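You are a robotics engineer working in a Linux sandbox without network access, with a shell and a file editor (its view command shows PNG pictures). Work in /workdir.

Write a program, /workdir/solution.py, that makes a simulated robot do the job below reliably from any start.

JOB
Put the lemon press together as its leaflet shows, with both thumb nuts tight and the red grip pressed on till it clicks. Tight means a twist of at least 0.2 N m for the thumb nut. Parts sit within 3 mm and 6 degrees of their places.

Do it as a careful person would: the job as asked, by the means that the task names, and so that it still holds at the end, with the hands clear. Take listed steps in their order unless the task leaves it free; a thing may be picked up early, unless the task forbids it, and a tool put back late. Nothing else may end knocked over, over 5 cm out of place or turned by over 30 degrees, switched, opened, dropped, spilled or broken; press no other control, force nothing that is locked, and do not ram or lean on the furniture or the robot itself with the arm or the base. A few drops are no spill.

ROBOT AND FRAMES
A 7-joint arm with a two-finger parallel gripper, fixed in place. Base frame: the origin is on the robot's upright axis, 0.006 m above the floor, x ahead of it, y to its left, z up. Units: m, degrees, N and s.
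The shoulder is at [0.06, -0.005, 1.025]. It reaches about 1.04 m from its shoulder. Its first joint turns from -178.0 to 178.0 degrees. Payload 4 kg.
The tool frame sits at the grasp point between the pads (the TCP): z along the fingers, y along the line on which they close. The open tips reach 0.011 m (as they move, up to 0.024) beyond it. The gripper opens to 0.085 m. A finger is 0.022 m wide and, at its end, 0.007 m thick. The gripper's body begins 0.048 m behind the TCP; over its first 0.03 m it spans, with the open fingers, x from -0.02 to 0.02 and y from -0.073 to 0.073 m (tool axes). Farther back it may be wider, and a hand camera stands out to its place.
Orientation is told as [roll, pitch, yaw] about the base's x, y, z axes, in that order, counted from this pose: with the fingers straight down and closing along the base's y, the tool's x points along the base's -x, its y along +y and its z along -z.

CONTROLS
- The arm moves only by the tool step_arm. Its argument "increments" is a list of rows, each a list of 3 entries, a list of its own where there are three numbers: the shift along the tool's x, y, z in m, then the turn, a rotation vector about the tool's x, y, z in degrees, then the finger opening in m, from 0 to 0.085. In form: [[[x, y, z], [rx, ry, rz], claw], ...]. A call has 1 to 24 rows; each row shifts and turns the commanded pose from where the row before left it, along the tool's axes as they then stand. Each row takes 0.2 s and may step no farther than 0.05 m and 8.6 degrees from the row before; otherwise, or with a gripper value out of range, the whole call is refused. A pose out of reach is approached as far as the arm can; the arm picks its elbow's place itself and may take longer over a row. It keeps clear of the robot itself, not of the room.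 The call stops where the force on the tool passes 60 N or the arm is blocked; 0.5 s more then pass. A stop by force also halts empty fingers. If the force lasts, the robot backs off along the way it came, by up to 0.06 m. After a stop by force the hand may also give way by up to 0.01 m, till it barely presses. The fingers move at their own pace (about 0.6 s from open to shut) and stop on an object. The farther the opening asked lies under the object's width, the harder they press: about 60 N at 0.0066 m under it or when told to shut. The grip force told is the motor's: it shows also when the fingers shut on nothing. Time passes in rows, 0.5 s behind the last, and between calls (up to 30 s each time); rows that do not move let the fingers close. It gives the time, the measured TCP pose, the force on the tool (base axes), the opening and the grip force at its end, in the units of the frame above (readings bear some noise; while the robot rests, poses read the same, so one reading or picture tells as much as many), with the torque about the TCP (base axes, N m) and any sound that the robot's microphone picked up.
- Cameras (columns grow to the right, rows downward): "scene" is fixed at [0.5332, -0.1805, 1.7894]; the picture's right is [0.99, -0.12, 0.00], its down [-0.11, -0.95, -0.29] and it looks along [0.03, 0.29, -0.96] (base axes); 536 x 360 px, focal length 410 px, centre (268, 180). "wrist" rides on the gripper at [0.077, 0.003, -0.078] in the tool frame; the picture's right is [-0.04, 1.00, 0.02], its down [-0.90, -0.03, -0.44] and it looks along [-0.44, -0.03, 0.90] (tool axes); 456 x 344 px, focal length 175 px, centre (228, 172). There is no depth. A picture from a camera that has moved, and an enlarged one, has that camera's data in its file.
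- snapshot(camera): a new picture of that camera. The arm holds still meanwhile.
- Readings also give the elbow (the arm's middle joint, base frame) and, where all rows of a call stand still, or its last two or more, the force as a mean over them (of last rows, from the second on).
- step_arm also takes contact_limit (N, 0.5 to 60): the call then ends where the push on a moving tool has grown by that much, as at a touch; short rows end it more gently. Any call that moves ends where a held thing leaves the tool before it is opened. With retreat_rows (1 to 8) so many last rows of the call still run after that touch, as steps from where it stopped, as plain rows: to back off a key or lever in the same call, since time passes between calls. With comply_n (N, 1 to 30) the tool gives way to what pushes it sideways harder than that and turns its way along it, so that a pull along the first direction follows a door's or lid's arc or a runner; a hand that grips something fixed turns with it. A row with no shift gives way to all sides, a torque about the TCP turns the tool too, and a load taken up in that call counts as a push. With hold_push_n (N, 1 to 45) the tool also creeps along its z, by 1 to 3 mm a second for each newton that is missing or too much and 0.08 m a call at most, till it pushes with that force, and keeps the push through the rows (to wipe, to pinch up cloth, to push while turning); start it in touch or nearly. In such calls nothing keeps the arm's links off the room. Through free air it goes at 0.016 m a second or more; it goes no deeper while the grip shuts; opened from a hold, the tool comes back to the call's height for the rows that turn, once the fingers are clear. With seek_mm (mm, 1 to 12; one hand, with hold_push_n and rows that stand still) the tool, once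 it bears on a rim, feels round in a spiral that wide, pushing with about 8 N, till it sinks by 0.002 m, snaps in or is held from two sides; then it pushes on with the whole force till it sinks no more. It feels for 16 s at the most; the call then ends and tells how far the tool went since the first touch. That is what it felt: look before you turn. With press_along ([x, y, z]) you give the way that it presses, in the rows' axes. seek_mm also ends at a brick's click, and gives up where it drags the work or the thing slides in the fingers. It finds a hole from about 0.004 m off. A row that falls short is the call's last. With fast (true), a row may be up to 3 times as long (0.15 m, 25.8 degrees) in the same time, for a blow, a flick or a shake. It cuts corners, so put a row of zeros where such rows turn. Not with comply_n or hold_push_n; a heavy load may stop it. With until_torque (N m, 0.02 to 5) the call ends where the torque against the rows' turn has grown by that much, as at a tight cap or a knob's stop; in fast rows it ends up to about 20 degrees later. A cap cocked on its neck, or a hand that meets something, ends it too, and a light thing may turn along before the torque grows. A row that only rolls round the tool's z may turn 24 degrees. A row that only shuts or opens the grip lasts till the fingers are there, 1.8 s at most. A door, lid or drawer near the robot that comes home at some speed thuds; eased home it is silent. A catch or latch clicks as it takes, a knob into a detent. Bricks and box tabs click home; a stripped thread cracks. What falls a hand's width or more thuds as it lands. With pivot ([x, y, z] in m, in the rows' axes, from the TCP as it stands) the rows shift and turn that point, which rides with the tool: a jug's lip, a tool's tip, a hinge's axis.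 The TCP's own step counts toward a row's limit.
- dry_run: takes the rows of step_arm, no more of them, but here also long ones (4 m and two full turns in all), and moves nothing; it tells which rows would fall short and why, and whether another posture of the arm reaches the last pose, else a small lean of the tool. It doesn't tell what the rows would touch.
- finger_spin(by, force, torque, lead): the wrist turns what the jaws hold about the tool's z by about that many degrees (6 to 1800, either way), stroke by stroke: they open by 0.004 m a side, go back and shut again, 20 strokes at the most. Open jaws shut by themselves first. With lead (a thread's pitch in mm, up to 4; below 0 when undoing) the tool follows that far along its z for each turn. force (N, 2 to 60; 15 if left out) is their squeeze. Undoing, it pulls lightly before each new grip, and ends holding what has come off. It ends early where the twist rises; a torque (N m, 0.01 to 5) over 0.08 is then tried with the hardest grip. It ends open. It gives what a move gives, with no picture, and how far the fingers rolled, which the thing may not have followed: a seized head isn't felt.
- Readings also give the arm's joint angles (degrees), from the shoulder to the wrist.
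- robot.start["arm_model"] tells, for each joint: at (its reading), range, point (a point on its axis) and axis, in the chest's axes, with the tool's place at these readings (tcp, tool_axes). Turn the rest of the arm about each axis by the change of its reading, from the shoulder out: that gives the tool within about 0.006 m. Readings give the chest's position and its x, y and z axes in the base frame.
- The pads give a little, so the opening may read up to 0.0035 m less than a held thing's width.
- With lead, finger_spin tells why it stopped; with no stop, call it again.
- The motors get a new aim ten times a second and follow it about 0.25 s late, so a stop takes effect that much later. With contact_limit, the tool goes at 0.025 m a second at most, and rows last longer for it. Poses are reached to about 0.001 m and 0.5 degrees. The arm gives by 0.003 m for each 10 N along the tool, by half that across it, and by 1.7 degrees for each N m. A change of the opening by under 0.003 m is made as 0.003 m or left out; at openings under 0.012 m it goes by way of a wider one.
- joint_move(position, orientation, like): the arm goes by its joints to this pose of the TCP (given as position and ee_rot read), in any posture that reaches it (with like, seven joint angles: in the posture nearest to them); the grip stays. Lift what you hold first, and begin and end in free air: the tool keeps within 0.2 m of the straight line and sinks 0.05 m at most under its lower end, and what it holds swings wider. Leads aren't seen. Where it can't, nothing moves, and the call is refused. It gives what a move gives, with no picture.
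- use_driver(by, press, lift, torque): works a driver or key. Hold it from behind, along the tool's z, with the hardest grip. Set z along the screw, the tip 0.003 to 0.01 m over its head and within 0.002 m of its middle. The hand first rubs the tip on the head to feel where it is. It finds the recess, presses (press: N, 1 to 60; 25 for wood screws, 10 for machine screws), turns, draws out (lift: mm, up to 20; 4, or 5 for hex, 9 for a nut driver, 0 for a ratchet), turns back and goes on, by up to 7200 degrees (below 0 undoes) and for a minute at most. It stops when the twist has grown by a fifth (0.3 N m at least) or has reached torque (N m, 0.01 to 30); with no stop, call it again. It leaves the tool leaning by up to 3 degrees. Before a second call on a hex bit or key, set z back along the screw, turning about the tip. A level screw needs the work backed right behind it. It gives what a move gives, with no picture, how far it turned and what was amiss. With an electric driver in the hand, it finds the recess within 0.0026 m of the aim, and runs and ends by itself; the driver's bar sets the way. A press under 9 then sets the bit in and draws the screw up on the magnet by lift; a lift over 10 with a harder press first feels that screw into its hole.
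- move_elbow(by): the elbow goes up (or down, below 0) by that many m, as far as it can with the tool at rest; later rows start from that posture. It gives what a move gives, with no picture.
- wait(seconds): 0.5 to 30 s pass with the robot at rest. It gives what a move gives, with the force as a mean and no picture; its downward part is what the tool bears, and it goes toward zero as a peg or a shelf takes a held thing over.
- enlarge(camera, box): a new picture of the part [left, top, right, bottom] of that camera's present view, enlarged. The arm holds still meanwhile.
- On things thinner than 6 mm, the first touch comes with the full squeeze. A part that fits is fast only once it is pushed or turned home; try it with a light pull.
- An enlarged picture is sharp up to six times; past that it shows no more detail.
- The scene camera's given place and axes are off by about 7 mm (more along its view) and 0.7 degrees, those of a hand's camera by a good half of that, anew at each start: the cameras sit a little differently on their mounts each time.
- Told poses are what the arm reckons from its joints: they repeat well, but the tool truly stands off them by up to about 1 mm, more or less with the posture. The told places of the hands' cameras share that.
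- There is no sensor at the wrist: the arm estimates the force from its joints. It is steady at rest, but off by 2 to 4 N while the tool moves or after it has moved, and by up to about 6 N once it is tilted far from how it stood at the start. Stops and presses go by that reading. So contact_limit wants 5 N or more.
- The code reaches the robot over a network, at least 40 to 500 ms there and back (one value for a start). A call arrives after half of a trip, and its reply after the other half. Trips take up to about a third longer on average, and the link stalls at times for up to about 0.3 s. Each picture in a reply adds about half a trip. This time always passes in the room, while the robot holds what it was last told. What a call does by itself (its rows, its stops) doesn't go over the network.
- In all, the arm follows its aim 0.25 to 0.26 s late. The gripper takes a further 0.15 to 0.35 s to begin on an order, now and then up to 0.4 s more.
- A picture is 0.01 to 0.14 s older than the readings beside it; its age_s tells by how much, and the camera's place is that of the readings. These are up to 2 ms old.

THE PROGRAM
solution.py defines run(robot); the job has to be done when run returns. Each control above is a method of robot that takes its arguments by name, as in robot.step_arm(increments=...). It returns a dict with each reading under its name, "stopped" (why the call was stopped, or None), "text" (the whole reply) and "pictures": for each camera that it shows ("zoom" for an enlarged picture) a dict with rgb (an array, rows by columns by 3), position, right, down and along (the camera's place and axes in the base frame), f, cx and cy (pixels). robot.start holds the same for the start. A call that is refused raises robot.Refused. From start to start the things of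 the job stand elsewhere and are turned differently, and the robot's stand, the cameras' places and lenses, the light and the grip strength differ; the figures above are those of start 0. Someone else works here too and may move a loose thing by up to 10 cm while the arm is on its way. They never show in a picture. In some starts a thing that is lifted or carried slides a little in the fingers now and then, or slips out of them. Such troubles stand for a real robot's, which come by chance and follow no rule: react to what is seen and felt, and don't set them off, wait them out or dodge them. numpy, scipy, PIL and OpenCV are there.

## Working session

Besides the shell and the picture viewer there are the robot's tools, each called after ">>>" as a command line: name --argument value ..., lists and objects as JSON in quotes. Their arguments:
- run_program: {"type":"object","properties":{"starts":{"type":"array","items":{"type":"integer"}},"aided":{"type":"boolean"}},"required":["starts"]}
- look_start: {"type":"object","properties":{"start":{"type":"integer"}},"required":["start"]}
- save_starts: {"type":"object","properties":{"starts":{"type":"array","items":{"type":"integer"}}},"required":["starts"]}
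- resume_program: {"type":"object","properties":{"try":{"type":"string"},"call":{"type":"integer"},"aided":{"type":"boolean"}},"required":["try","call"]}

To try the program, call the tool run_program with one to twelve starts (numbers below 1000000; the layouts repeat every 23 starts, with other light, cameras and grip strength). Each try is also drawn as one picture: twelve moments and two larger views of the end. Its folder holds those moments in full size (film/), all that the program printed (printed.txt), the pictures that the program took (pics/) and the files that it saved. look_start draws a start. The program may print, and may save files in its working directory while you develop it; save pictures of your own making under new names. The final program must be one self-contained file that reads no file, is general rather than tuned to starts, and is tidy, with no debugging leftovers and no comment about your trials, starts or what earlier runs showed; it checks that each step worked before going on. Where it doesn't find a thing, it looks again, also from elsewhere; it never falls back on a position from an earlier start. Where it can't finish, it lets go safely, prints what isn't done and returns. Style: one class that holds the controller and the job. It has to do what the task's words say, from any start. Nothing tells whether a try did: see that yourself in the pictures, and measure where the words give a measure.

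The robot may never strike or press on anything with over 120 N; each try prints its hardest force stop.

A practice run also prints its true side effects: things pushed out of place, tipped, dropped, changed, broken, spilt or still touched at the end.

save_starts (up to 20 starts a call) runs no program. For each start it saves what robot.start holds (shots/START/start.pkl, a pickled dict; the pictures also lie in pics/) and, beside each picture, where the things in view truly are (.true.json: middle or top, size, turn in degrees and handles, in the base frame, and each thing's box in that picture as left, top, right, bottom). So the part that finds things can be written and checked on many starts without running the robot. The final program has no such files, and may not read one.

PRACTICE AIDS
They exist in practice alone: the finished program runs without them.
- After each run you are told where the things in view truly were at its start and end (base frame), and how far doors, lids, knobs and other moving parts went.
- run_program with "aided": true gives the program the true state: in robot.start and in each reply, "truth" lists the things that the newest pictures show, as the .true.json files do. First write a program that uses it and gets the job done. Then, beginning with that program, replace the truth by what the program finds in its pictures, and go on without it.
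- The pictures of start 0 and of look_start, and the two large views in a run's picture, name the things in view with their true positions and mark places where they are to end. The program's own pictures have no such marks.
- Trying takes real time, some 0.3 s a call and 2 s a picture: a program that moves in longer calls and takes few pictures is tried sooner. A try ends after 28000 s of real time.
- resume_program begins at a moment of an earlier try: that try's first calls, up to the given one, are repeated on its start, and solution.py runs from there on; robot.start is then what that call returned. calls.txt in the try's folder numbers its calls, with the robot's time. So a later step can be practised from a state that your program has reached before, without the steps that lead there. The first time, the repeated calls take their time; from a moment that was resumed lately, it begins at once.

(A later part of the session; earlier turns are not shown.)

```bash
cd /workdir && cat src/50_arm.py src/55_find.py
```

```text
# --------------------------------------------------------------------- job

class LemonPressJob:
    """Controller of the arm and its camera, and the assembly done with them.

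    A RuntimeError is a setback, after which the step is tried again from how
    things then stand. A TimeoutError ends the job.
    """

    def __init__(self, robot):
        self.robot = robot
        self.sounds = ""
        self.knocks = 0
        self.read(robot.start)
        self.aim = self.tool    # the pose that the arm is told to hold
        self.claw = OPEN
        self.lens = dict(robot.start["pictures"]["wrist"], tool=self.tool,
                         opening=OPEN, load=[])
        self.set_mount(np.zeros(6))
        self.table = WORK_HEIGHTS[0]
        self.base = self.leaflet = self.spots = None
        self.loose, self.seated = [], []
        self.held = None        # its pose is told in the tool frame
        self.strayed = None     # a part that isn't where it last was
        self.misses = []        # all parts that weren't where they were thought
        self.balked = []        # poses of the tool that failed in this step

    # ------------------------------------------------------------- the arm

    def read(self, reply):
        axes = Rotation.from_euler("xyz", reply["ee_rot"], degrees=True)
        self.tool = frame(reply["position"], axes.as_matrix() @ DOWN)
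        self.opening = reply["opening"]
        self.gripping = reply["grasp_force"] > 4
        self.sounds += reply.get("heard") or ""
        self.reply = reply

    def follow(self, poses, **how):
        """Runs one row for each pose; tells whether the arm got there."""
        for first in range(0, len(poses), 24):
            way = [self.aim] + poses[first:first + 24]
            rows = [inverse(a) @ b for a, b in zip(way, way[1:])]
            self.read(self.robot.step_arm(increments=[
                [row[:3, 3].tolist(), np.degrees(rotvec(row[:3, :3])).tolist(),
                 self.claw] for row in rows], **how))
            short = bool(self.reply["stopped"] or angle_between(way[-1], self.tool) > 4
                         or np.linalg.norm((way[-1] - self.tool)[:3, 3]) > 0.01)
            self.aim = (way[-1] if not short else self.tool if not how
                        else at_height(way[-1], self.tool[2, 3]))
            if self.held and not self.gripping:
                self.strayed, self.held = self.in_hand()[0], None
                raise RuntimeError("it slipped out of the fingers")
            if "passed its limit" in (self.reply["stopped"] or ""):
                self.knocks += 1
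                if self.knocks > 1:
                    raise TimeoutError("the hand keeps meeting something unseen")
            if short:
                return False
        return True

    def move(self, goal, pace=0.045, **how):
        return self.follow(between(self.aim, goal, pace), **how)

    def trim(self):
        """In free air: corrects the aim, which drifts as the rows add up."""
        error = inverse(self.aim) @ self.tool
        gain = 0.5 if np.linalg.norm(error[:3, 3]) < 1.3 * MM else 0.85
        self.aim = self.aim @ frame(gain * error[:3, 3],
                                    spin(gain * rotvec(error[:3, :3])))

    def settle(self, goal, tolerance):
        """Brings the measured pose of the TCP, or of a held part, to the goal."""
        point = self.held.pose if self.held else frame()
        for _ in range(4):
            self.move(goal, 0.01)
            error = apart(self.tool @ point, goal @ point)
            if error < tolerance:
                break
            require(error < 4 * MM, "the hand is held back")
            self.trim()

    def descend(self, by, pace, limit):
        """Goes straight down, unless it meets something; tells how far short."""
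        goal = self.tool[2, 3] - by
        while by > 0.5 * MM:
            self.move(shifted(self.aim, -UP * by), pace, contact_limit=limit)
            short = self.tool[2, 3] - goal
            if short < 1.5 * MM:
                return short
            if self.tool[2, 3] - self.aim[2, 3] > 1.5 * MM:
                self.move(at_height(self.aim, self.tool[2, 3] - 0.5 * MM))
            if by - short < 2 * MM:
                return short
            by = short
        return 0

    def set_claw(self, opening):
        self.claw = float(np.clip(opening, 0, OPEN))
        self.follow([self.aim])

    def unwind(self):
        """Rises clear of the table and turns the last joint to its middle."""
        self.move(at_height(self.aim, WORK_HEIGHTS[1] + 0.05))
        angle = self.reply["joint angles"][6]
        count = int(abs(angle) / 20) + 1
        self.follow([self.aim @ frame(axes=turn("z", angle * (i + 1) / count))
                     for i in range(count)])

    # ---------------------------------------------------------- the camera

    def set_mount(self, mount):
        self.mount = mount
        self.sample_view = make_view(self.lens, mount)

    def view_from(self, tool):
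        """The camera's data as they would be with the tool at this pose."""
        return altered(carried(self.sample_view, tool), opening=self.opening,
                       load=self.in_hand(tool))

    def picture(self, points=None, zoom=6.0):
        """A picture from the hand, enlarged round the points that are given."""
        if points is None:
            picture = self.robot.snapshot(camera="wrist")["pictures"]["wrist"]
        else:
            pixels = project(self.view_from(self.tool), np.atleast_2d(points))[0]
            middle = np.array([self.lens["cx"], self.lens["cy"]])
            low, high = np.clip([pixels.min(0), pixels.max(0)], 0, 2 * middle)
            share = ((0.6 * (high - low) + 5) / middle).max()
            half = middle * np.clip(share, 1 / zoom, 0.95)
            spot = np.clip((low + high) / 2, half, 2 * middle - half)
            box = np.r_[spot - half, spot + half].tolist()
            reply = self.robot.enlarge(camera="wrist", box=box)
            picture = reply["pictures"]["zoom"]
        self.tool = (camera_pose(picture) @ inverse(camera_pose(self.lens))
                     @ self.lens["tool"])
        return dict(picture, tool=self.tool, opening=self.opening,
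                    load=self.in_hand())

    def view(self, points=None, zoom=6.0):
        return make_view(self.picture(points, zoom), self.mount)

    # ------------------------------------------------------ keeping clear

    def press(self):
        return [self.base] + self.seated

    def in_hand(self, tool=None):
        """The held part, if any, as it stands in the base frame."""
        tool = self.tool if tool is None else tool
        return [altered(part, pose=tool @ part.pose)
                for part in [self.held] if part]

    def neighbours(self, part):
        return [thing for thing in self.press() + self.loose
                if thing is not part and apart(thing.pose, part.pose) < 0.2]

    def obstacles(self, but=None):
        things = self.press() + self.loose + [self.leaflet, self.strayed]
        return np.vstack([np.zeros((0, 3))] + [skin_of(thing) for thing in things
                                               if thing and thing is not but])

    def clear_height(self, pose, points, margin):
        """The least height of the TCP at which hand and load pass over all."""
        boxes = [BODY_BOXES, finger_boxes(self.opening), finger_boxes(self.claw)]
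        if self.held:
            skin = skin_of(self.held)
            boxes.append([[skin.min(0), skin.max(0)]])
        boxes = np.vstack(boxes)
        return pose[2, 3] + max(headroom(pose, boxes, points, margin),
                                self.table + PEG + margin - lowest(pose, boxes))

    def clear(self, pose, margin=0.014):
        """The nearest pose above this one that is in reach and in free air."""
        points = self.obstacles()
        for _ in range(3):
            height = self.clear_height(pose, points, margin)
            pose = within_reach(at_height(pose, height))
        return pose

    def travel(self, goal):
        """Goes up, over whatever stands in the way, and down to the goal."""
        points = self.obstacles()
        way = [self.aim] + between(self.aim, goal, 0.02)
        margin = 0.025 if len(way) > 8 else 0.01
        for _ in range(2):
            need = [self.clear_height(pose, points, margin) for pose in way]
            need = np.max([need, np.r_[need[1:], 0], np.r_[0, need[:-1]]], 0)
            need = np.minimum(np.maximum.accumulate(need),
                              np.maximum.accumulate(need[::-1])[::-1])
            way = [within_reach(at_height(*pair)) for pair in zip(way, need)]
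        poses = [self.aim]
        for pose in way + [goal]:
            poses += between(poses[-1], pose, 0.02)
        if not self.follow(thinned(poses) + [goal] * STILL_ROWS):
            self.balked.append(goal)
            raise RuntimeError("the arm was stopped on its way")
        self.trim()

    def rise(self):
        """Goes straight up until the hand is higher than the press."""
        height = max(self.aim[2, 3], self.table + 0.28)
        self.follow([within_reach(pose) for pose in
                     between(self.aim, at_height(self.aim, height), 0.02)])
        self.trim()

    def unease(self, pose, openings, points):
        """The cost of working at a pose; infinite where the hand has no room."""
        if lowest(pose, BODY_BOXES) < self.table + PEG:
            return np.inf
        fingers = np.vstack([finger_boxes(opening) for opening in openings])
        slim = fingers[:, 1, 0] < 0.015
        shafts = fingers[slim] - [[0, 0, 0], [0, 0, 7 * MM]]
        room = clearances(pose, np.vstack(
            [fingers[slim], shafts, fingers[~slim], BODY_BOXES]), points) / MM
        tips, shaft, body = map(min, np.split(room, [slim.sum(), 2 * slim.sum()]))
        wrist = wrist_of(pose)
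        forearm = frame(SHOULDER + wrist, spin(swing(UP, -forearm_of(pose))))
        if tips < 0.3 or body < 4 or clearances(forearm, FOREARM_BOX, points) < 0:
            return np.inf
        slant, heading = posture(pose)
        alike = sum((pose[:3, 1] @ other[:3, 1]) ** 6 for other in self.balked
                    if apart(pose, other) < 0.06)
        return (12 * np.exp(-shaft / 2.5) + 20 * np.exp(-body / 6) + 10 * alike
                + 3 * np.exp(-tips) + 4 * slant @ slant
                + 0.1 * max(abs(heading - bearing(wrist)) - 110, 0)
                + 60 * max(np.linalg.norm(wrist) - 0.68, 0))

    # ----------------------------------------------------------- searching

    def spot_base(self):
        """The base's bearing, roughly, from wide views of the robot's front."""
        views = []
        for i, azimuth in enumerate(range(30, -31, -15)):
            radius, pitch = (0.55, 40) if i % 2 else (0.45, 18)
            self.travel(polar_pose(azimuth, radius, WORK_HEIGHTS[1] + 0.07, 0, pitch))
            views.append(self.view())
        space = edge_space(views, SHOULDER + [0.45, 0, 0], 0.7, 4 * MM)
        guesses = proposals(space, "base", USUAL_SCALE, TABLE_HEIGHTS[::2], [0])
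        best = max(itertools.islice(guesses, 8),
                   key=lambda guess: guess.score - 0.3 * off_colour(guess, views))
        return bearing(best.pose[:3, 3] - SHOULDER)

    def sweep(self, azimuth):
        """Wide and enlarged pictures of the table to both sides of a bearing."""
        wide, tiles = [], []
        for heading, stops in ((-90, range(-38, 63, 20)), (90, range(52, -49, -20))):
            for i, stop in enumerate(stops):
                self.travel(self.clear(polar_pose(
                    azimuth + stop, 0.55, WORK_HEIGHTS[1] + 0.03, heading,
                    6 if i % 2 else 18)))
                wide.append(self.picture())
                under = bearing(self.view_from(self.tool).eye - SHOULDER)
                for radius in (0.41, 0.75):
                    spot = polar_pose(under, radius, TABLE_HEIGHTS.mean(), 0, 0)
                    tiles.append(self.picture(spot[:3, 3], 2))
        return wide, tiles

    def pad_pictures(self):
        return [self.picture(apply(self.tool, [0, side * 0.046, -0.01]), 2.6)
                for side in (-1, 1)]

    def survey(self):
        """Calibrates the camera and finds the base, the leaflet and the parts."""
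        self.unwind()
        pictures, tiles, pads = [], [], self.pad_pictures()
        for azimuth in (self.spot_base(), -25, 25):
            pads += self.pad_pictures()
            wide, more = self.sweep(azimuth)
            pictures, tiles = pictures + wide + more, tiles + more
            mount, features = calibrate(pictures)
            mount = mount_by_pads(pads + self.pad_pictures(), mount)
            views = [make_view(tile, mount) for tile in tiles]
            space = edge_space(views, SHOULDER + [0.45, 0, 0], 0.7, 4 * MM)
            base = find_base(space, USUAL_SCALE, TABLE_HEIGHTS)
            if base.support > SEEN:
                break
        else:
            raise TimeoutError("the base is nowhere to be seen")
        self.set_mount(mount)
        self.base, self.table = base, base.pose[2, 3]
        self.leaflet = leaflet_among(features, self.table)
        space = self.take_stock(views, base.pose[:3, 3], 0.64)
        self.spots = spots_amid(space, [base] + self.loose, self.table)

    def missing(self, name):
        things = self.press() + self.loose + self.in_hand()
        return KINDS[name].count - sum(thing.name == name for thing in things)

    def take_stock(self, views, centre, half):
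        """Adds those of the missing parts that the views show round a centre."""
        space = edge_space(views, centre, half, 2 * MM)
        for attitudes, name in itertools.product(("tilts", "fallen"), KINDS):
            if not self.missing(name):
                continue
            floors = self.table + np.array(
                [0, BOARD, RAIL] if KINDS[name].period == 180 else [0, BOARD])
            found = [part for tilt in getattr(KINDS[name], attitudes)
                     for part in candidates(space, name, self.base.scale, floors,
                                            [tilt], self.press() + self.loose)]
            for part in found:
                part.merit -= 0.15 * sum(miss.name == name and overlap(miss, part)
                                         for miss in self.misses)
            for part in sorted(found, key=lambda part: -part.merit):
                if (part.merit > 0.2 and self.missing(name)
                        and not any(overlap(part, other) for other in self.loose)):
                    self.loose.append(part)
        return space

    def look_round(self, spot):
        """Views from above of the table round a spot."""
        spot = np.r_[spot[:2], self.table]
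        azimuth = bearing(spot - SHOULDER)
        side = np.copysign(1, posture(self.aim)[1] - azimuth)
        views = []
        for out, aside in ((-1, -1), (1, -1), (1, 0), (-1, 0), (-1, 1), (1, 1)):
            offset = turn("z", azimuth) @ [0.06 * out, 0.1 * (aside - side), 0.29]
            self.travel(self.clear(frame(spot + offset,
                                         hand_axes(azimuth + 90 * side, 15))))
            views.append(self.view(spot, 1.5))
        return views

    def search(self, name):
        """Looks for a missing part near where it last was, then everywhere."""
        strayed, self.strayed = self.strayed, None
        if strayed:
            spot = strayed.pose[:3, 3]
            self.take_stock(self.look_round(spot), spot, 0.24)
        if self.missing(name):
            spot = self.base.pose[:3, 3]
            _, tiles = self.sweep(bearing(spot - SHOULDER) + np.random.uniform(-9, 9))
            self.take_stock([make_view(tile, self.mount) for tile in tiles],
                            spot, 0.7)

    def shift_press(self, base_pose):
        change = base_pose @ inverse(self.base.pose)
        for thing in self.press():
            thing.pose = change @ thing.pose

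    def confirm_press(self, base):
        """Where a fit doesn't show the press, finds it anew."""
        if base.support > 0.7 * SEEN:
            return
        spot = self.base.pose[:3, 3]
        space = edge_space(self.look_round(spot), spot, 0.25, 4 * MM)
        base = find_base(space, self.base.scale, [self.table])
        require(base.support > 0.5 * SEEN, "the press is nowhere to be seen")
        yaw = wrap(bearing(base.pose[:, 0]) - bearing(self.base.pose[:, 0]), 180)
        self.shift_press(frame(np.r_[base.pose[:2, 3], self.table],
                               turn("z", yaw) @ self.base.pose[:3, :3]))
        raise RuntimeError("the press was not in its place")
```

```bash
cd /workdir && cat src/60_work.py | head -330
```

```text
    # ------------------------------------------------------------ planning

    def seat_of(self, step):
        offset = np.array([step.x, 0, step.foot]) * self.base.scale
        return self.base.pose @ frame(offset)

    def free_spot(self):
        """A level place in easy reach, as far as may be from all things."""
        places, edges = self.spots[:, :2], self.spots[:, 2]
        room = cKDTree(self.obstacles()[:, :2]).query(places)[0]
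        reach = np.linalg.norm(places - SHOULDER[:2], axis=1)
        cost = (20 * np.maximum(edges - 0.3, 0) + 20 * np.exp(-room / 0.04)
                + 100 * np.maximum(abs(reach - 0.5) - 0.14, 0))
        return frame(np.r_[places[cost.argmin()], self.table])

    def lift_over(self, seat):
        """How far above a seat a part is when it is clear of the press."""
        skin = np.vstack([skin_of(thing) for thing in self.press()]) - seat[:3, 3]
        near = (apart(seat, self.base.pose) < 0.03) | (np.hypot(*skin.T[:2]) < 0.03)
        return skin[near, 2].max(initial=self.table + PEG - seat[2, 3]) + 0.01

    def placing(self, part, grasp, seat, points, tilts=(0,)):
        """The cheapest way to bring a part so held to a seat: its cost, the
        part's pose in the seat's frame, and the height of its release."""
        period, lift = KINDS[part.name].period, self.lift_over(seat)
        openings = (width_of(part), min(width_of(part) + RELEASE, OPEN))
        best = (np.inf, None, 0)
        for tilt in tilts:
            axes = spin(grasp[:3, 1] * np.radians(tilt))
            tilted = resting(altered(part, pose=frame(axes=axes)), 0).pose
            for yaw in range(0, 360, 180 if period == 180 else 15):
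                twist = frame(axes=turn("z", yaw)) @ (tilted if tilt else frame())
                pose = seat @ twist @ grasp
                if not (in_reach(pose) and in_reach(shifted(pose, UP * lift))):
                    continue
                for drop in HOLDS[part.name].drops:
                    cost = 1.5 * np.sqrt(drop) + 0.4 * abs(tilt)
                    if cost < best[0]:
                        cost += self.unease(shifted(pose, UP * drop * MM),
                                            openings, points)
                        if cost < best[0]:
                            best = (cost, twist, drop * MM)
        return best

    def ways_to_take(self, part, pitches, points):
        """All grasps that the part's place allows."""
        width, skin = width_of(part), skin_of(part)
        floor = min(skin[:, 2].min(), self.table + BOARD + 2 * MM) + 1.5 * MM
        poses = [part.pose]
        if part.name in REVERSIBLE and lean(part.pose) > 60:
            poses.append(swung(part, spin(np.pi * part.pose[:3, 0])).pose)
        for pose, pitch in itertools.product(poses, pitches):
            # A bar is taken by the facets of its boss.
            headings = (np.arange(5.6, 360, 11.25) if KINDS[part.name].period == 180
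                        else np.arange(0, 360, 15) + bearing(pose[2].round(3)))
            for heading in headings:
                tool = pose @ grasp_of(part, heading, pitch)
                sunk = max(floor - lowest(tool, finger_boxes(width)), 0)
                tool = shifted(tool, UP * sunk)
                if (sunk > 9 * MM or not in_reach(tool)
                        or not in_reach(shifted(tool, UP * 0.05))):
                    continue
                for slack, price in ((16 * MM, 0), (8 * MM, 3)):
                    opening = min(width + slack, OPEN)
                    cost = price + self.unease(tool, (width, opening), points)
                    hand = np.vstack([BODY_BOXES, finger_boxes(opening)])
                    if cost == np.inf or clearances(tool, hand, skin).min() < 2.5 * MM:
                        continue
                    yield SimpleNamespace(
                        part=part, pose=pose, grasp=inverse(pose) @ tool,
                        pitch=pitch, opening=opening,
                        cost=(cost + 0.5 * sunk / MM + 20 * abs(tool[2, 1])
                              + 0.005 * angle_between(tool, self.aim)))
                    if cost < 3:
                        break

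    def best_way(self, parts, seat, pitches, aside):
        """The grasp that best suits both a part's place and a seat, or None."""
        best, least = None, np.inf
        for part in parts:
            points, tried = self.obstacles(but=part), set()
            ways = self.ways_to_take(part, pitches, points)
            tilts = resting_tilts(part) if aside else (0,)
            for way in sorted(ways, key=lambda way: way.cost):
                fresh = way.pitch not in tried or KINDS[part.name].period == 180
                if fresh and way.cost < least:
                    tried.add(way.pitch)
                    way.cost += self.placing(part, way.grasp, seat, points, tilts)[0]
                    if way.cost < least:
                        best, least = altered(way, aside=aside), way.cost
        return best

    def choose(self, parts, step):
        """How to take one of the parts: for its seat if that can be done, else
        to stand it up nearer, or else to take away what is in its way."""
        ready = [part for part in parts if part.name == step.name
                 and (lean(part.pose) < 8 or part.name in REVERSIBLE)]
        direct = self.best_way(ready, self.seat_of(step), HOLDS[step.name].pitches,
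                               False)
        if direct and (direct.cost < 17 or direct.part.aside or self.balked):
            return direct
        spot, pitches = self.free_spot(), range(-180, 180, 10)
        way = self.best_way(parts, spot, pitches, True)
        if direct and not (way and way.cost + 10 < direct.cost):
            return direct
        near = [other for other in self.loose
                if any(apart(other.pose, part.pose) < 0.11 for part in parts)]
        way = way or self.best_way(near, spot, pitches, True)
        require(way, "the hand can't get at it")
        return way

    # -------------------------------------------------------------- taking

    def confirm_loose(self, part, found):
        """Takes over a loose part's new fit, or counts the part as strayed."""
        if found.support < SEEN:
            self.loose = [other for other in self.loose if other is not part]
            self.strayed = part
            self.misses.append(part)
            raise RuntimeError("it is not where it was seen")
        part.pose = found.pose

    def inspect(self, way):
        """Measures a loose part from close by."""
        views = []
        for side in (-1, 1):
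            pose = way.pose @ way.grasp @ frame((0, side * 0.04, 0))
            self.travel(self.clear(shifted(pose, UP * 0.08)))
            views.append(self.view(skin_of(way.part)))
        fits = [measure(guess, views, self.neighbours(way.part))
                for guess in rocked(way.part)]
        self.confirm_loose(way.part, max(fits, key=lambda found: found.support))

    def sight_loose(self, part):
        freedom = leeway(1.5, 0.7, 0, 2 * bool(KINDS[part.name].period))
        self.confirm_loose(part, fit(part, [self.view(skin_of(part))], freedom,
                                     3 * MM, self.neighbours(part)))

    def depth_round(self, part, tool):
        """How far the fingers reach down past the top of a part."""
        return skin_of(part)[:, 2].max() - lowest(tool, finger_boxes(self.claw))

    def take(self, way):
        part = way.part
        part.pose, self.claw = way.pose, way.opening
        rise = self.depth_round(part, part.pose @ way.grasp) + 0.012
        self.travel(shifted(part.pose @ way.grasp, UP * rise))
        self.sight_loose(part)
        pose = part.pose @ way.grasp
        self.settle(shifted(pose, UP * rise), 0.8 * MM)
        down = self.descend(self.tool[2, 3] - pose[2, 3], 4 * MM, 7) < 3 * MM
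        if down:
            self.sight_loose(part)
            self.set_claw(width_of(part) - HOLDS[part.name].squeeze)
        if not (down and self.gripping
                and abs(self.opening + MM - width_of(part)) < 3.5 * MM):
            self.set_claw(way.opening)
            self.balked.append(pose)
            raise RuntimeError("the fingers did not get round it")
        self.loose = [other for other in self.loose if other is not part]
        self.held = altered(part, pose=inverse(self.tool) @ part.pose,
                            aside=way.aside, tilts=resting_tilts(part))
        self.held.pose[1, 3] -= to_world(self.held, UP * HOLDS[part.name].height)[1]
        self.sounds = ""
        self.lift()
        self.sight_held()

    def lift(self):
        """Draws the held part up off its pegs, unless it sticks."""
        start, force = self.aim, self.reply["contact_force"][2]
        for height in (0.012, 0.04):
            self.move(shifted(start, UP * height), 0.01)
            if force - self.reply["contact_force"][2] > 10:
                self.move(start, 3 * MM)
                self.strayed = self.release()
                raise RuntimeError("it is stuck")

    def fetch(self, step):
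        self.search(step.name)
        parts = [part for part in self.loose if part.name == step.name]
        require(parts, "it is nowhere to be seen")
        way = self.choose(parts, step)
        self.claw = way.opening
        self.inspect(way)
        self.take(self.choose([way.part], step))

    def sight_held(self):
        """Measures how the part sits in the fingers, where it may have slid."""
        part, = self.in_hand()
        period, skin = KINDS[part.name].period, skin_of(part)
        views = [altered(self.view(np.vstack([skin, skin - UP * 6 * MM])), load=[])]
        pinch = to_world(part, UP * HOLDS[part.name].height)
        freedom = leeway(1, 0.5, 0.6, 3 * bool(period),
                         pivot=pinch - part.pose[:3, 3])
        found = fit(part, views, freedom, 3 * MM)
        axis = UP if period else self.tool[:3, 1]
        angles = (0, -20, 20) if period == 60 else (0, -7, 7)
        guesses = [altered(guess, pose=shifted(guess.pose, -UP * slide * MM))
                   for guess in [swung(part, spin(axis * np.radians(angle)), pinch)
                                 for angle in angles]
                   for slide in (-3, 0, 4, 8, 12)]
        slid = best_fit(guesses, views, 3 * freedom)
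        if slid.support > found.support + 0.1:
            found = slid
        if found.support < SEEN:
            self.held.aside = True
            raise RuntimeError("it sits askew in the fingers")
        self.held.pose = inverse(self.tool) @ found.pose

    # ------------------------------------------------------------- placing

    def tool_for(self, pose, above=0.0):
        """The tool's pose that brings the held part to, or above, this pose."""
        return shifted(pose, UP * above) @ inverse(self.held.pose)

    def foot(self):
        return self.in_hand()[0].pose[2, 3]

    def release(self):
        """Opens the fingers and draws them off the part."""
        part, = self.in_hand()
        self.held = None
        self.set_claw(width_of(part) + RELEASE)
        self.draw_off(part)
        return part

    def draw_off(self, part):
        rise = self.depth_round(part, self.tool) + 0.012
        self.move(shifted(self.aim, UP * rise), 0.008)

    def set_aside(self):
        """Sets the held part down on a free spot of the table."""
        spot = self.free_spot()
        near = np.linalg.norm(self.spots[:, :2] - spot[:2, 3], axis=1) < 0.025
        self.spots[near, 2] += 0.5
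        cost, twist, _ = self.placing(self.held, inverse(self.held.pose), spot,
                                      self.obstacles(), self.held.tilts)
        require(cost < np.inf, "there is no room to set it down")
        self.travel(self.tool_for(spot @ twist, PEG))
        short = self.descend(PEG + 6 * MM, 2 * MM, 6)
        require(short > 2 * MM, "nothing bears it")
        self.loose.append(self.release())

    def vantage(self, hover, side, marks):
        """A pose to one side of hover from which the marks show well."""
        def merit(pose):
            seen = in_sight(self.view_from(pose), marks)
            return seen.mean() - 2 * np.linalg.norm((pose - hover)[:3, 3])

        ahead = turn("z", posture(hover)[1])
        return max((self.clear(shifted(hover, ahead @ [-back, side * 0.045, 0]))
                    for back in (0, 0.03, 0.06, 0.09, 0.12, 0.16)), key=merit)

    def guides_of(self, step):
        """What guides a step's part, each with the points to be looked at."""
        guides = [thing for thing in self.press() if thing.name in step.guides] or [
            altered(self.base, solid=ROD_TIP,
                    pose=self.base.pose @ frame((x * self.base.scale, 0, 0)))
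            for x in ([step.x] if step.x else [-ROD_X * MM, ROD_X * MM])]
        for guide in guides:
            skin = guide.solid.skin[:, :3]
            skin = skin[np.hypot(*skin.T[:2]) < 0.04]
            yield guide, to_world(guide, skin[skin[:, 2] > skin[:, 2].max() - 0.025])

    def sight_seat(self, step, hover):
        """Measures the press from two sides; gives the seat's pose."""
        whole, close = [], []
        marks = [points for _, points in self.guides_of(step)]
        for side in (-1, 1):
            self.travel(self.vantage(hover, side, np.vstack(marks)))
            whole.append(self.view(skin_of(self.base)))
            close += [self.view(points) for points in marks]
        base = fit(self.base, whole + close, leeway(2, 0.5, 0, 2), 4 * MM,
                   self.seated)
        self.confirm_press(base)
        self.shift_press(base.pose)
        places = []
        for guide, _ in self.guides_of(step):
            others = [thing for thing in self.seated if thing is not guide]
            found = fit(guide, close, leeway(1.5, 0.7), 3 * MM, others)
            places.append((found if found.support > 0.8 * SEEN else guide).pose[:3, 3])
        seat = self.seat_of(step)
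        seat[:2, 3] = np.mean(places, 0)[:2]
        if KINDS[step.name].period == 180:
            seat[:3, :3] = turn("z", bearing(places[1] - places[0]))
        return seat

    def insert(self, step, seat, drop):
        """Lowers the held part into its seat, feeling round where it is stopped."""
        entry, caught, home = to_world(
            self.base, np.outer([step.entry, step.caught, step.foot], UP))[:, 2]
        end = home + (drop or -1.5 * MM)
        require(self.descend(self.foot() - entry - 6 * MM, 5 * MM, 9) < 3 * MM,
                "something is in the way to its seat")
        for miss, offset in enumerate(FEELING):
            if miss:
                self.move(shifted(self.aim, UP * 5 * MM), 3 * MM)
            if self.foot() > entry:
                self.sight_held()
            above = self.tool_for(shifted(seat, offset), self.foot() - home)
            self.settle(above, 0.45 * MM if self.foot() > entry else 3 * MM)
            first = max(min(self.foot(), entry) - 0.012, end)
            if self.descend(self.foot() - first, 1.5 * MM, 7) < 1.5 * MM:
                self.descend(self.foot() - end - 0.012, 5 * MM, 12)
                self.descend(self.foot() - end, 1.5 * MM, 8)
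            if self.foot() < caught:
                return
        raise RuntimeError("it does not go into its seat")

    def put(self, step):
        seat = self.seat_of(step)
        lift = self.lift_over(seat)
        cost, twist, drop = self.placing(self.held, inverse(self.held.pose), seat,
                                         self.obstacles())
        if cost == np.inf:
            self.held.aside = True
            raise RuntimeError("so held, it can't be brought to its seat")
        seat = self.sight_seat(step, self.tool_for(seat @ twist, lift)) @ twist
        self.sight_held()
        self.travel(self.tool_for(seat, lift))
        self.confirm_press(fit(self.base, [self.view(skin_of(self.base))],
                               leeway(1.5, 0.5, 0, 1), 3 * MM, self.seated))
        self.insert(step, seat, drop)
        if step.name == "thumb nut":
            self.start_nut()
        else:
            self.strayed = self.release()

    def check_seat(self, step):
        """Counts the part that was let go over its seat as seated, if it is."""
```

```bash
cd /workdir && cat src/60_work.py | sed -n '331,700p'; cat src/90_run.py
```

```text
        part, seat = self.strayed, self.seat_of(step)
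        yaw = bearing(part.pose[:, 0]) - bearing(seat[:, 0])
        yaw *= KINDS[part.name].period != 180
        home = altered(part, pose=seat @ frame(axes=turn("z", yaw)))
        hover, views = self.clear(self.aim), []
        for side in (-1, 1):
            self.travel(self.vantage(hover, side, skin_of(home)))
            views.append(self.view(skin_of(home)))
        found = measure(home, views, self.press())
        elsewhere = measure(part, views, self.press())
        if elsewhere.support > found.support + 0.05:
            found = elsewhere
        if found.support < SEEN:
            self.search(part.name)
            self.strayed = part if self.missing(part.name) else None
            raise RuntimeError("it does not show in its seat")
        self.strayed = None
        off = middle_of(found) - middle_of(home)
        spare = step.caught - step.foot if step.name in FASTENED else 0
        if np.hypot(*off[:2]) > 5 * MM or off[2] > spare + 3 * MM or lean(found.pose) > 6:
            self.loose.append(found)
            raise RuntimeError("it does not sit right")
        self.seated.append(found)

    # ----------------------------------------------------------- fastening

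    def spin_nut(self, by):
        """Turns the nut between the fingers; tells whether it came up tight."""
        self.read(self.robot.finger_spin(by=by, force=20, torque=NUT_TORQUE,
                                         lead=np.copysign(THREAD_LEAD, by)))
        self.aim, self.claw = self.tool, self.opening
        return "torque asked for" in (self.reply["stopped"] or "")

    def start_nut(self):
        """Turns the held nut onto the first thread of its rod and lets it go."""
        self.strayed, self.held = self.in_hand()[0], None
        self.spin_nut(360)
        self.draw_off(self.strayed)

    def screw_down(self, nut, seat):
        """Runs a started nut down its rod until it has twice come up tight."""
        def grasp():
            return frame(nut.pose[:3, 3]) @ grasp_of(nut, posture(self.aim)[1], 0)

        self.claw = opening = width_of(nut) + 0.012
        self.travel(shifted(grasp(), UP * 0.025))
        require(self.descend(0.025, 4 * MM, 7) < 3 * MM,
                "the fingers did not get round it")
        tight = 0
        for _ in range(10):
            found = best_fit(yawed(nut), [self.view(skin_of(nut))],
                             leeway(1, 2, 0, 8), 5 * MM)
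            if found.support < SEEN:
                self.strayed = self.seated.pop()
                raise RuntimeError("it does not show on its rod")
            nut.pose = found.pose
            if tight == 2:
                self.draw_off(nut)
                return
            self.settle(grasp(), 0.7 * MM)
            cocked = tight and nut.pose[2, 3] > seat[2, 3] + 4.5 * MM
            height = self.tool[2, 3]
            firm = self.spin_nut(-360 if cocked else 30 if tight else 1800)
            tight = tight + 1 if firm and not cocked else 0
            nut.pose = shifted(nut.pose, UP * (self.tool[2, 3] - height))
            self.set_claw(opening)
        raise TimeoutError("a thumb nut does not come tight")

    def press_home(self, grip):
        """Pushes on the seated grip with the shut fingers until it clicks."""
        top = to_world(grip, UP * KINDS[grip.name].height)
        above = frame(top + UP * (tip_reach(0) + 0.012),
                      hand_axes(posture(self.aim)[1]))
        for force in (25, 45, 45):
            if "snap" in self.sounds or "click" in self.sounds:
                return
            self.travel(above)
            self.set_claw(0)
            self.settle(above, 0.8 * MM)
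            self.descend(0.018, 1.5 * MM, 6)
            self.follow([self.aim] * 12, hold_push_n=force)
            self.move(shifted(above, UP * 0.04), 0.008)
            self.aim = self.tool
        if not ("snap" in self.sounds or "click" in self.sounds):
            raise TimeoutError("the grip does not click")

    # ------------------------------------------------------- the whole job

    def advance(self, step):
        """Does the next thing that a step needs; tells whether it is done."""
        if len(self.seated) > STEPS.index(step):
            if step.name == "thumb nut":
                self.screw_down(self.seated[-1], self.seat_of(step))
            if step.name == "palm grip":
                self.press_home(self.seated[-1])
            return True
        if self.held and self.held.aside:
            self.set_aside()
        elif self.held:
            self.put(step)
        elif (self.strayed and self.strayed.name == step.name
              and apart(self.strayed.pose, self.seat_of(step)) < 0.02):
            self.check_seat(step)
        else:
            self.fetch(step)
        return False

    def carry_out(self, step):
        self.balked = []
        for _ in range(MOST_ACTIONS):
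            try:
                if self.advance(step):
                    return
            except (RuntimeError, self.robot.Refused) as setback:
                print(f"{step.name}: {setback}")
                if not self.held:
                    self.rise()
        raise TimeoutError(f"the {step.name} could not be fitted")

    def let_down(self):
        """Lowers the held part onto whatever is under it, and lets it go."""
        self.descend(self.foot() - self.table + 0.01, 4 * MM, 7)
        self.strayed = self.release()

    def retreat(self):
        self.rise()
        self.claw = OPEN
        self.travel(self.clear(polar_pose(
            bearing(wrist_of(self.aim)), 0.4, WORK_HEIGHTS[1] + 0.1, 0, 0)))

    def withdraw(self):
        """Sets down what the hand still holds and takes it clear of the press."""
        for action in (self.set_aside, self.let_down, self.retreat):
            if bool(self.held) != (action == self.retreat):
                with contextlib.suppress(RuntimeError, TimeoutError,
                                         self.robot.Refused):
                    action()

    def work(self):
        steps = list(STEPS)
        try:
            self.survey()
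            while steps:
                self.carry_out(steps[0])
                steps.pop(0)
            print("The lemon press is assembled.")
        except (RuntimeError, TimeoutError, self.robot.Refused) as reason:
            print(f"Stopped, as {reason}. Not done:",
                  ", ".join(step.name for step in steps))
        self.withdraw()


def run(robot):
    LemonPressJob(robot).work()
```

```bash
cd /workdir && cat src/20_vision.py src/22_calibrate.py
```

```text
# ---------------------------------------------------------------- pictures

def project(view, points):
    """Pixel places and depths of points of the base frame."""
    local = (points - view.eye) @ view.axes.T
    depth = np.maximum(local[..., 2:], 1e-3)
    return view.f * local[..., :2] / depth + view.centre, depth[..., 0]


def ray_of(view, pixels):
    flat = (pixels - view.centre) / view.f
    return unit(np.c_[flat, np.ones(len(flat))] @ view.axes)


def in_picture(view, pixels, border=2):
    size = np.array(view.rgb.shape[1::-1])
    return ((pixels > border) & (pixels < size - 1 - border)).all(-1)


def sample(image, pixels):
    """Values of an image at a two-dimensional array of pixel places."""
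    return cv2.remap(image, pixels.astype(np.float32), None, cv2.INTER_LINEAR)


def camera_pose(picture):
    return frame(picture["position"],
                 np.c_[picture["right"], picture["down"], picture["along"]])


def carried(view, tool):
    """A view's camera as it would stand with the tool at this pose."""
    change = tool @ inverse(view.tool)
    return altered(view, eye=apply(change, view.eye), tool=tool,
                   axes=view.axes @ change[:3, :3].T)


def make_view(picture, mount):
    """A picture with its camera's data, corrected by the error of the mount.

    Its contrast holds the products xx, xy and yy of the colour gradient, in
    units of the picture's own grain.
    """
    axes = camera_pose(picture)[:3, :3].T
    rgb = np.ascontiguousarray(picture["rgb"], np.uint8)
    tone = cv2.GaussianBlur(rgb.astype(np.float32), (0, 0), 0.8)
    light = 32 * (cv2.GaussianBlur(tone, (0, 0), 6) + 30)
    dx, dy = (cv2.Scharr(tone, -1, *way) / light for way in ((1, 0), (0, 1)))
    contrast = np.dstack([(a * b).sum(2)
                          for a, b in ((dx, dx), (dx, dy), (dy, dy))])
    grain = np.percentile((contrast[..., 0] + contrast[..., 2])[::3, ::3], 35)
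    return SimpleNamespace(
        rgb=rgb, white=np.percentile(tone[::4, ::4].max(2), 90) + 1,
        contrast=contrast / np.float32(max(grain, 1e-5)),
        eye=picture["position"] + mount[3:] @ axes,
        axes=spin(mount[:3]) @ axes, f=picture["f"],
        centre=np.array([picture["cx"], picture["cy"]]) - 0.5,
        tool=picture["tool"], opening=picture["opening"], load=picture["load"])


def in_sight(view, points, others=()):
    """Which points are in the picture, and not behind the hand or others."""
    seen = in_picture(view, project(view, points)[0])
    to_tool = inverse(view.tool)
    start, eye = apply(to_tool, points)[:, None], apply(to_tool, view.eye)
    boxes = np.vstack([finger_boxes(view.opening), BODY_BOXES[:2]])
    near, far = ((boxes[:, side] + grow - start) / (eye - start + 1e-12)
                 for side, grow in ((0, -0.6 * MM), (1, 0.6 * MM)))
    enter, leave = np.minimum(near, far).max(2), np.maximum(near, far).min(2)
    seen &= ~((enter < leave) & (leave > 0)).any(1)
    lifted = points + unit(view.eye - points) * 1.5 * MM
    for other in [*others, *view.load]:
        if seen.any():
            seen[seen] = ~other.solid.hides(to_local(other, lifted[seen]),
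                                            to_local(other, view.eye))
    return seen


def edge_matches(thing, view, reach, others):
    """The model's visible edge points and the picture's edges near each."""
    points, along, weight = edges_seen(thing.solid, to_local(thing, view.eye))
    points, along = to_world(thing, points), along @ thing.pose[:3, :3].T
    seen = in_sight(view, points, others)
    if seen.sum() < 8:
        return None
    points, along, weight = points[seen], along[seen], weight[seen]
    pixels, depth = project(view, points)
    size = depth / view.f
    ahead = (project(view, points + along * 0.1 * MM)[0] - pixels) / (0.1 * MM)
    weight = weight * np.clip(np.linalg.norm(ahead, axis=1) * size, 0.05, 1)
    ahead = unit(ahead)
    normal = ahead[:, ::-1] * [1, -1]
    span = int(np.clip(reach / np.median(size), 4, 60))
    steps = np.arange(-span - 1, span + 2)
    places = pixels[:, None] + steps[:, None] * normal[:, None]
    xx, xy, yy = np.mean([sample(view.contrast, places + d * ahead[:, None])
                          for d in (-1.5, 0, 1.5)], axis=0).transpose(2, 0, 1)
    nx, ny = normal.T[:, :, None]
    across = np.maximum(nx * nx * xx + 2 * nx * ny * xy + ny * ny * yy, 0)
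    quality = across / (across + 8) * (across / (xx + yy + 1e-6)) ** 6
    slope = np.sqrt(across)
    left, middle, right = slope[:, :-2], slope[:, 1:-1], slope[:, 2:]
    strongest = cv2.dilate(middle, np.ones((1, 7), np.uint8)) + 1e-6
    quality = (quality[:, 1:-1] * (middle >= left) * (middle > right)
               * np.minimum(1, 2.5 * middle / strongest) ** 2)
    offset = steps[1:-1] + np.clip(
        0.5 * (left - right) / (left - 2 * middle + right - 1e-9), -0.5, 0.5)
    best = np.argsort(-quality, axis=1)[:, :8]
    plane = np.c_[normal, -(normal * (pixels - view.centre)).sum(1) / view.f]
    gradient = plane @ view.axes
    arm = points - thing.pose[:3, 3]
    return SimpleNamespace(
        offset=np.take_along_axis(offset, best, 1) * size[:, None],
        quality=np.take_along_axis(quality, best, 1), size=size, weight=weight,
        pixels=pixels, normal=normal,
        jacobian=np.c_[gradient, np.cross(arm, gradient),
                       (arm * gradient).sum(1)])


def fit(thing, views, freedom, reach=4 * MM, others=()):
    """The thing moved so that its edges lie on those of the pictures.

    Each row of freedom is one likely error of the given pose: a shift, a turn
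    about the thing's origin and a change of size. The result's support is the
    share of its visible edges that the pictures show, weakest that share in
    the worst direction, and evidence their amount.
    """
    thing = altered(thing, support=0.0, weakest=0.0, evidence=0.0)
    outline = skin_of(thing)[::7]
    views = [v for v in views if in_picture(v, project(v, outline)[0]).any()]
    gone = np.zeros(len(freedom))
    for blur in (reach / 2, reach / 4, reach / 10, 0):
        found = [edge_matches(thing, view, 2.5 * blur + 0.8 * MM, others)
                 for view in views]
        found = [match for match in found if match]
        if not found:
            return thing
        offset, quality, size, weight, jacobian = (
            np.concatenate([getattr(match, name) for match in found])
            for name in ("offset", "quality", "size", "weight", "jacobian"))
        jacobian = jacobian @ freedom.T
        sharp = np.hypot(0.6 * size, thing.rough)
        step = np.zeros(len(freedom))
        for shrink in np.linspace(1, 0.5, 7):
            sigma = np.hypot(sharp, blur * shrink)
            miss = (offset - (jacobian @ step)[:, None]) / sigma[:, None]
            vote = quality * np.exp(-0.5 * miss ** 2)
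            total = vote.sum(1) + 1e-9
            aim = (vote * offset).sum(1) / total
            trust = 0.1 * weight * total / (total + 0.25) / sigma ** 2
            stiffness = (jacobian.T * trust) @ jacobian + np.eye(len(step))
            step = np.linalg.solve(stiffness, jacobian.T @ (trust * aim) - gone)
        gone += step
        change = step @ freedom
        thing.pose = frame(thing.pose[:3, 3] + change[:3],
                           spin(change[3:6]) @ thing.pose[:3, :3])
        thing.scale *= 1 + change[6]
    thing.evidence = weight @ vote.max(1)
    thing.support = thing.evidence / weight.sum()
    ways = np.concatenate([match.jacobian[:, :3] for match in found])
    shown, expected = ((ways.T * weight * share) @ ways + least * np.eye(3)
                       for share, least in ((vote.max(1), 0.1), (1, 0.2)))
    thing.weakest = eigvalsh(shown, expected)[0]
    return thing


def leeway(shift, rise, tilt=0.0, yaw=0.0, size=0.0, pivot=(0, 0, 0)):
    """Freedom for a fit: mm sideways and up, degrees about a pivot, size."""
    spread = np.r_[np.array([shift, shift, rise]) * MM,
                   np.radians([tilt, tilt, yaw]), size]
    freedom = np.diag(spread)[spread > 0]
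    freedom[:, :3] += np.cross(pivot, freedom[:, 3:6])
    return freedom


def feature_tracks(views):
    """Features seen in three views or more: view, pixel and track of each."""
    sift = cv2.SIFT_create(900, contrastThreshold=0.015,
                           enable_precise_upscale=True)
    pixels, rays, looks = [], [], []
    for view in views:
        grey = cv2.cvtColor(view.rgb, cv2.COLOR_RGB2GRAY)
        grey = cv2.convertScaleAbs(grey, alpha=220 / np.percentile(grey + 1.0, 99))
        keys, look = sift.detectAndCompute(grey, None)
        pixels.append(np.array([key.pt for key in keys]).reshape(-1, 2))
        looks.append(unit(np.sqrt(look)) if keys else np.zeros((0, 128)))
        rays.append(ray_of(view, pixels[-1]))
    first = np.cumsum([0] + [len(p) for p in pixels])
    links = [np.zeros((0, 2), int)]
    for i, j in itertools.combinations(range(len(views)), 2):
        baseline = views[j].eye - views[i].eye
        if np.linalg.norm(baseline) < 0.01 or min(len(rays[i]), len(rays[j])) < 5:
            continue
        likeness = looks[i] @ looks[j].T
        a, b = np.arange(len(likeness)), likeness.argmax(1)
        best = likeness[a, b]
        likeness[a, b] = 0
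        normal = np.cross(rays[i], rays[j][b])
        depth = ((np.cross(baseline, rays[j][b]) * normal).sum(1)
                 / ((normal ** 2).sum(1) + 1e-12))
        height = views[i].eye[2] + depth * rays[i][:, 2]
        good = ((1 - best < 0.55 * (1 - likeness.max(1))) & (depth > 0.14)
                & (abs(unit(normal) @ baseline) < 0.015)
                & (height > WORK_HEIGHTS[0]) & (height < WORK_HEIGHTS[1]))
        links.append(np.c_[a + first[i], b + first[j]][good])
    links = np.vstack(links)
    graph = coo_matrix((np.ones(len(links)), links.T), (first[-1],) * 2)
    track = connected_components(graph, directed=False)[1]
    keep = np.bincount(track)[track] >= 3
    source = np.repeat(np.arange(len(views)), np.diff(first))
    return source[keep], np.vstack(pixels)[keep], track[keep]


def calibrate(pictures):
    """The error of the camera's mount, and the places of the features seen.

    A bundle adjustment, in which each stop of the arm may be a little off too.
    """
    views = [make_view(picture, np.zeros(6)) for picture in pictures]
    source, pixels, track = feature_tracks(views)
    eyes, axes, focal, centre = (
        np.array([getattr(view, name) for view in views])[source]
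        for name in ("eye", "axes", "f", "centre"))
    stop = np.unique(eyes.round(3), axis=0, return_inverse=True)[1].ravel() + 1
    track = np.unique(track, return_inverse=True)[1]
    seen = np.c_[(pixels - centre) / focal[:, None], np.ones(len(track))]
    prior = np.vstack([np.repeat([7, 4], 3)]
                      + [np.repeat([0.7, 0.3], 3)] * stop.max()) * MM
    error = np.zeros_like(prior)
    trust = np.ones(len(track))
    rows = np.arange(len(track))
    by_track = coo_matrix((trust, (track, rows))).tocsr()

    def summed(terms):
        total = by_track @ (terms.reshape(len(track), -1) * trust[:, None])
        return total.reshape(-1, *terms.shape[1:])

    for limit in (30, 15, 8, 5, 3, 2, 1.5, 1.5, 1.5, 1.5):
        total = error[0] + error[stop]
        eye = eyes + np.einsum("ni,nij->nj", total[:, 3:], axes)
        look = spin(total[:, :3]) @ axes
        flat = (np.eye(3)[:2] - seen[:, :2, None] * UP) * focal[:, None, None]
        depth = np.ones(len(track))
        for _ in range(2):
            slope = flat / depth[:, None, None]
            by_point = slope @ look
            square = by_point.transpose(0, 2, 1) @ by_point
            doubt = np.linalg.inv(summed(square) + 1e-9 * np.eye(3))
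            points = (doubt @ summed(square @ eye[..., None]))[..., 0]
            local = np.einsum("nij,nj->ni", look, points[track] - eye)
            depth = np.maximum(local[:, 2], 0.1)
        miss = slope @ local[..., None]
        worst = np.zeros(len(points))
        np.maximum.at(worst, track, np.linalg.norm(miss, axis=(1, 2)))
        by_error = np.zeros((len(track), len(error), 6, 2))
        by_error[rows, stop] = by_error[:, 0] = np.concatenate(
            [np.cross(local[:, None], slope), -slope], 2).transpose(0, 2, 1)
        by_error = by_error.reshape(len(track), -1, 2)
        mixed = summed(by_error @ by_point)
        weighted, over = by_error * trust[:, None, None], ([0, 2], [0, 2])
        stiffness = (np.tensordot(weighted, by_error, over)
                     - np.tensordot(mixed @ doubt, mixed, over))
        hold = (0.2 * limit / prior.ravel()) ** 2
        if limit < 30:
            error -= np.linalg.solve(
                stiffness + np.diag(hold), hold * error.ravel()
                + (weighted @ miss).sum((0, 2))).reshape(-1, 6)
        trust = ((worst[track] < limit) + 1e-6) / np.sqrt(
            1 + (miss ** 2).sum((1, 2)) / (0.25 * limit) ** 2)
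    firm = (worst < 1.5) & (np.trace(doubt, axis1=1, axis2=2) < (6 * MM) ** 2)
    return error[0], points[firm]


def mount_by_pads(pictures, mount):
    """The mount's error, refined at close range by the open fingers' pads."""
    lines = np.array(
        [[(x, y, -26.3), (x, y, 7.85)]
         for x, y in ((-11, 42.5), (11, 42.5), (11, 43.95), (11, 49.05))]
        + [[(11, 43.5, z), (11, 49, z)] for z in (-26.3, 7.85)]
        + [[(-x, 42.5, z), (x, 42.5, z)] for x, z in ((11, -26.3), (6, 11))])
    pads = SimpleNamespace(solid=wires([*lines, *lines * [1, -1, 1]]), scale=1,
                           rough=0.15 * MM)
    # In the tool's own frame, with the hand's bulk out of the way.
    views = [altered(carried(make_view(picture, mount), frame()), tool=frame(-UP))
             for picture in pictures]
    eye, axes = views[0].eye, views[0].axes
    pads = best_fit([altered(pads, pose=frame(2 * MM * np.array(shift)))
                     for shift in itertools.product((-1, 0, 1), repeat=3)],
                    views, leeway(0, 2, 0.5, pivot=eye + 0.4 * axes[2]))
    if pads.support < SEEN:
        return mount
    return mount + np.r_[axes @ rotvec(pads.pose[:3, :3]),
                         axes @ (apply(inverse(pads.pose), eye) - eye)]


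def leaflet_among(features, table):
    """The slanted sheet that most features above the table lie on, as a thing."""
    high = features[features[:, 2] > table + 0.03]
    if len(high) < 20:
        return None
    a, b, c = high[np.random.default_rng(0).integers(len(high), size=(3, 400))]
    normals = unit(np.cross(b - a, c - a))
    near = abs(high @ normals.T - (a * normals).sum(1)) < 4 * MM
    steep = np.linalg.norm(normals * LEVEL, axis=1) > 0.5
    points = high[near[:, (near.sum(0) * steep).argmax()]]
    points = points[cKDTree(points).query(points, 4)[0][:, 3] < 0.07]
    if len(points) < 15:
        return None
    normal = np.linalg.svd(points - points.mean(0), False)[2][2]
    across = unit(np.cross(UP, normal))
    pose = frame(points.mean(0), np.c_[across, np.cross(normal, across), normal])
    x, y, _ = apply(inverse(pose), points).T / MM
    left, right, top = x.min() - 30, x.max() + 30, y.max() + 80
    foot = (table - pose[2, 3]) / pose[2, 1] / MM
    sheet = np.array([[left, foot], [right, foot], [right, top], [left, top]])
    return SimpleNamespace(solid=plate([sheet / 3], 0, 1), pose=pose, scale=3)
```

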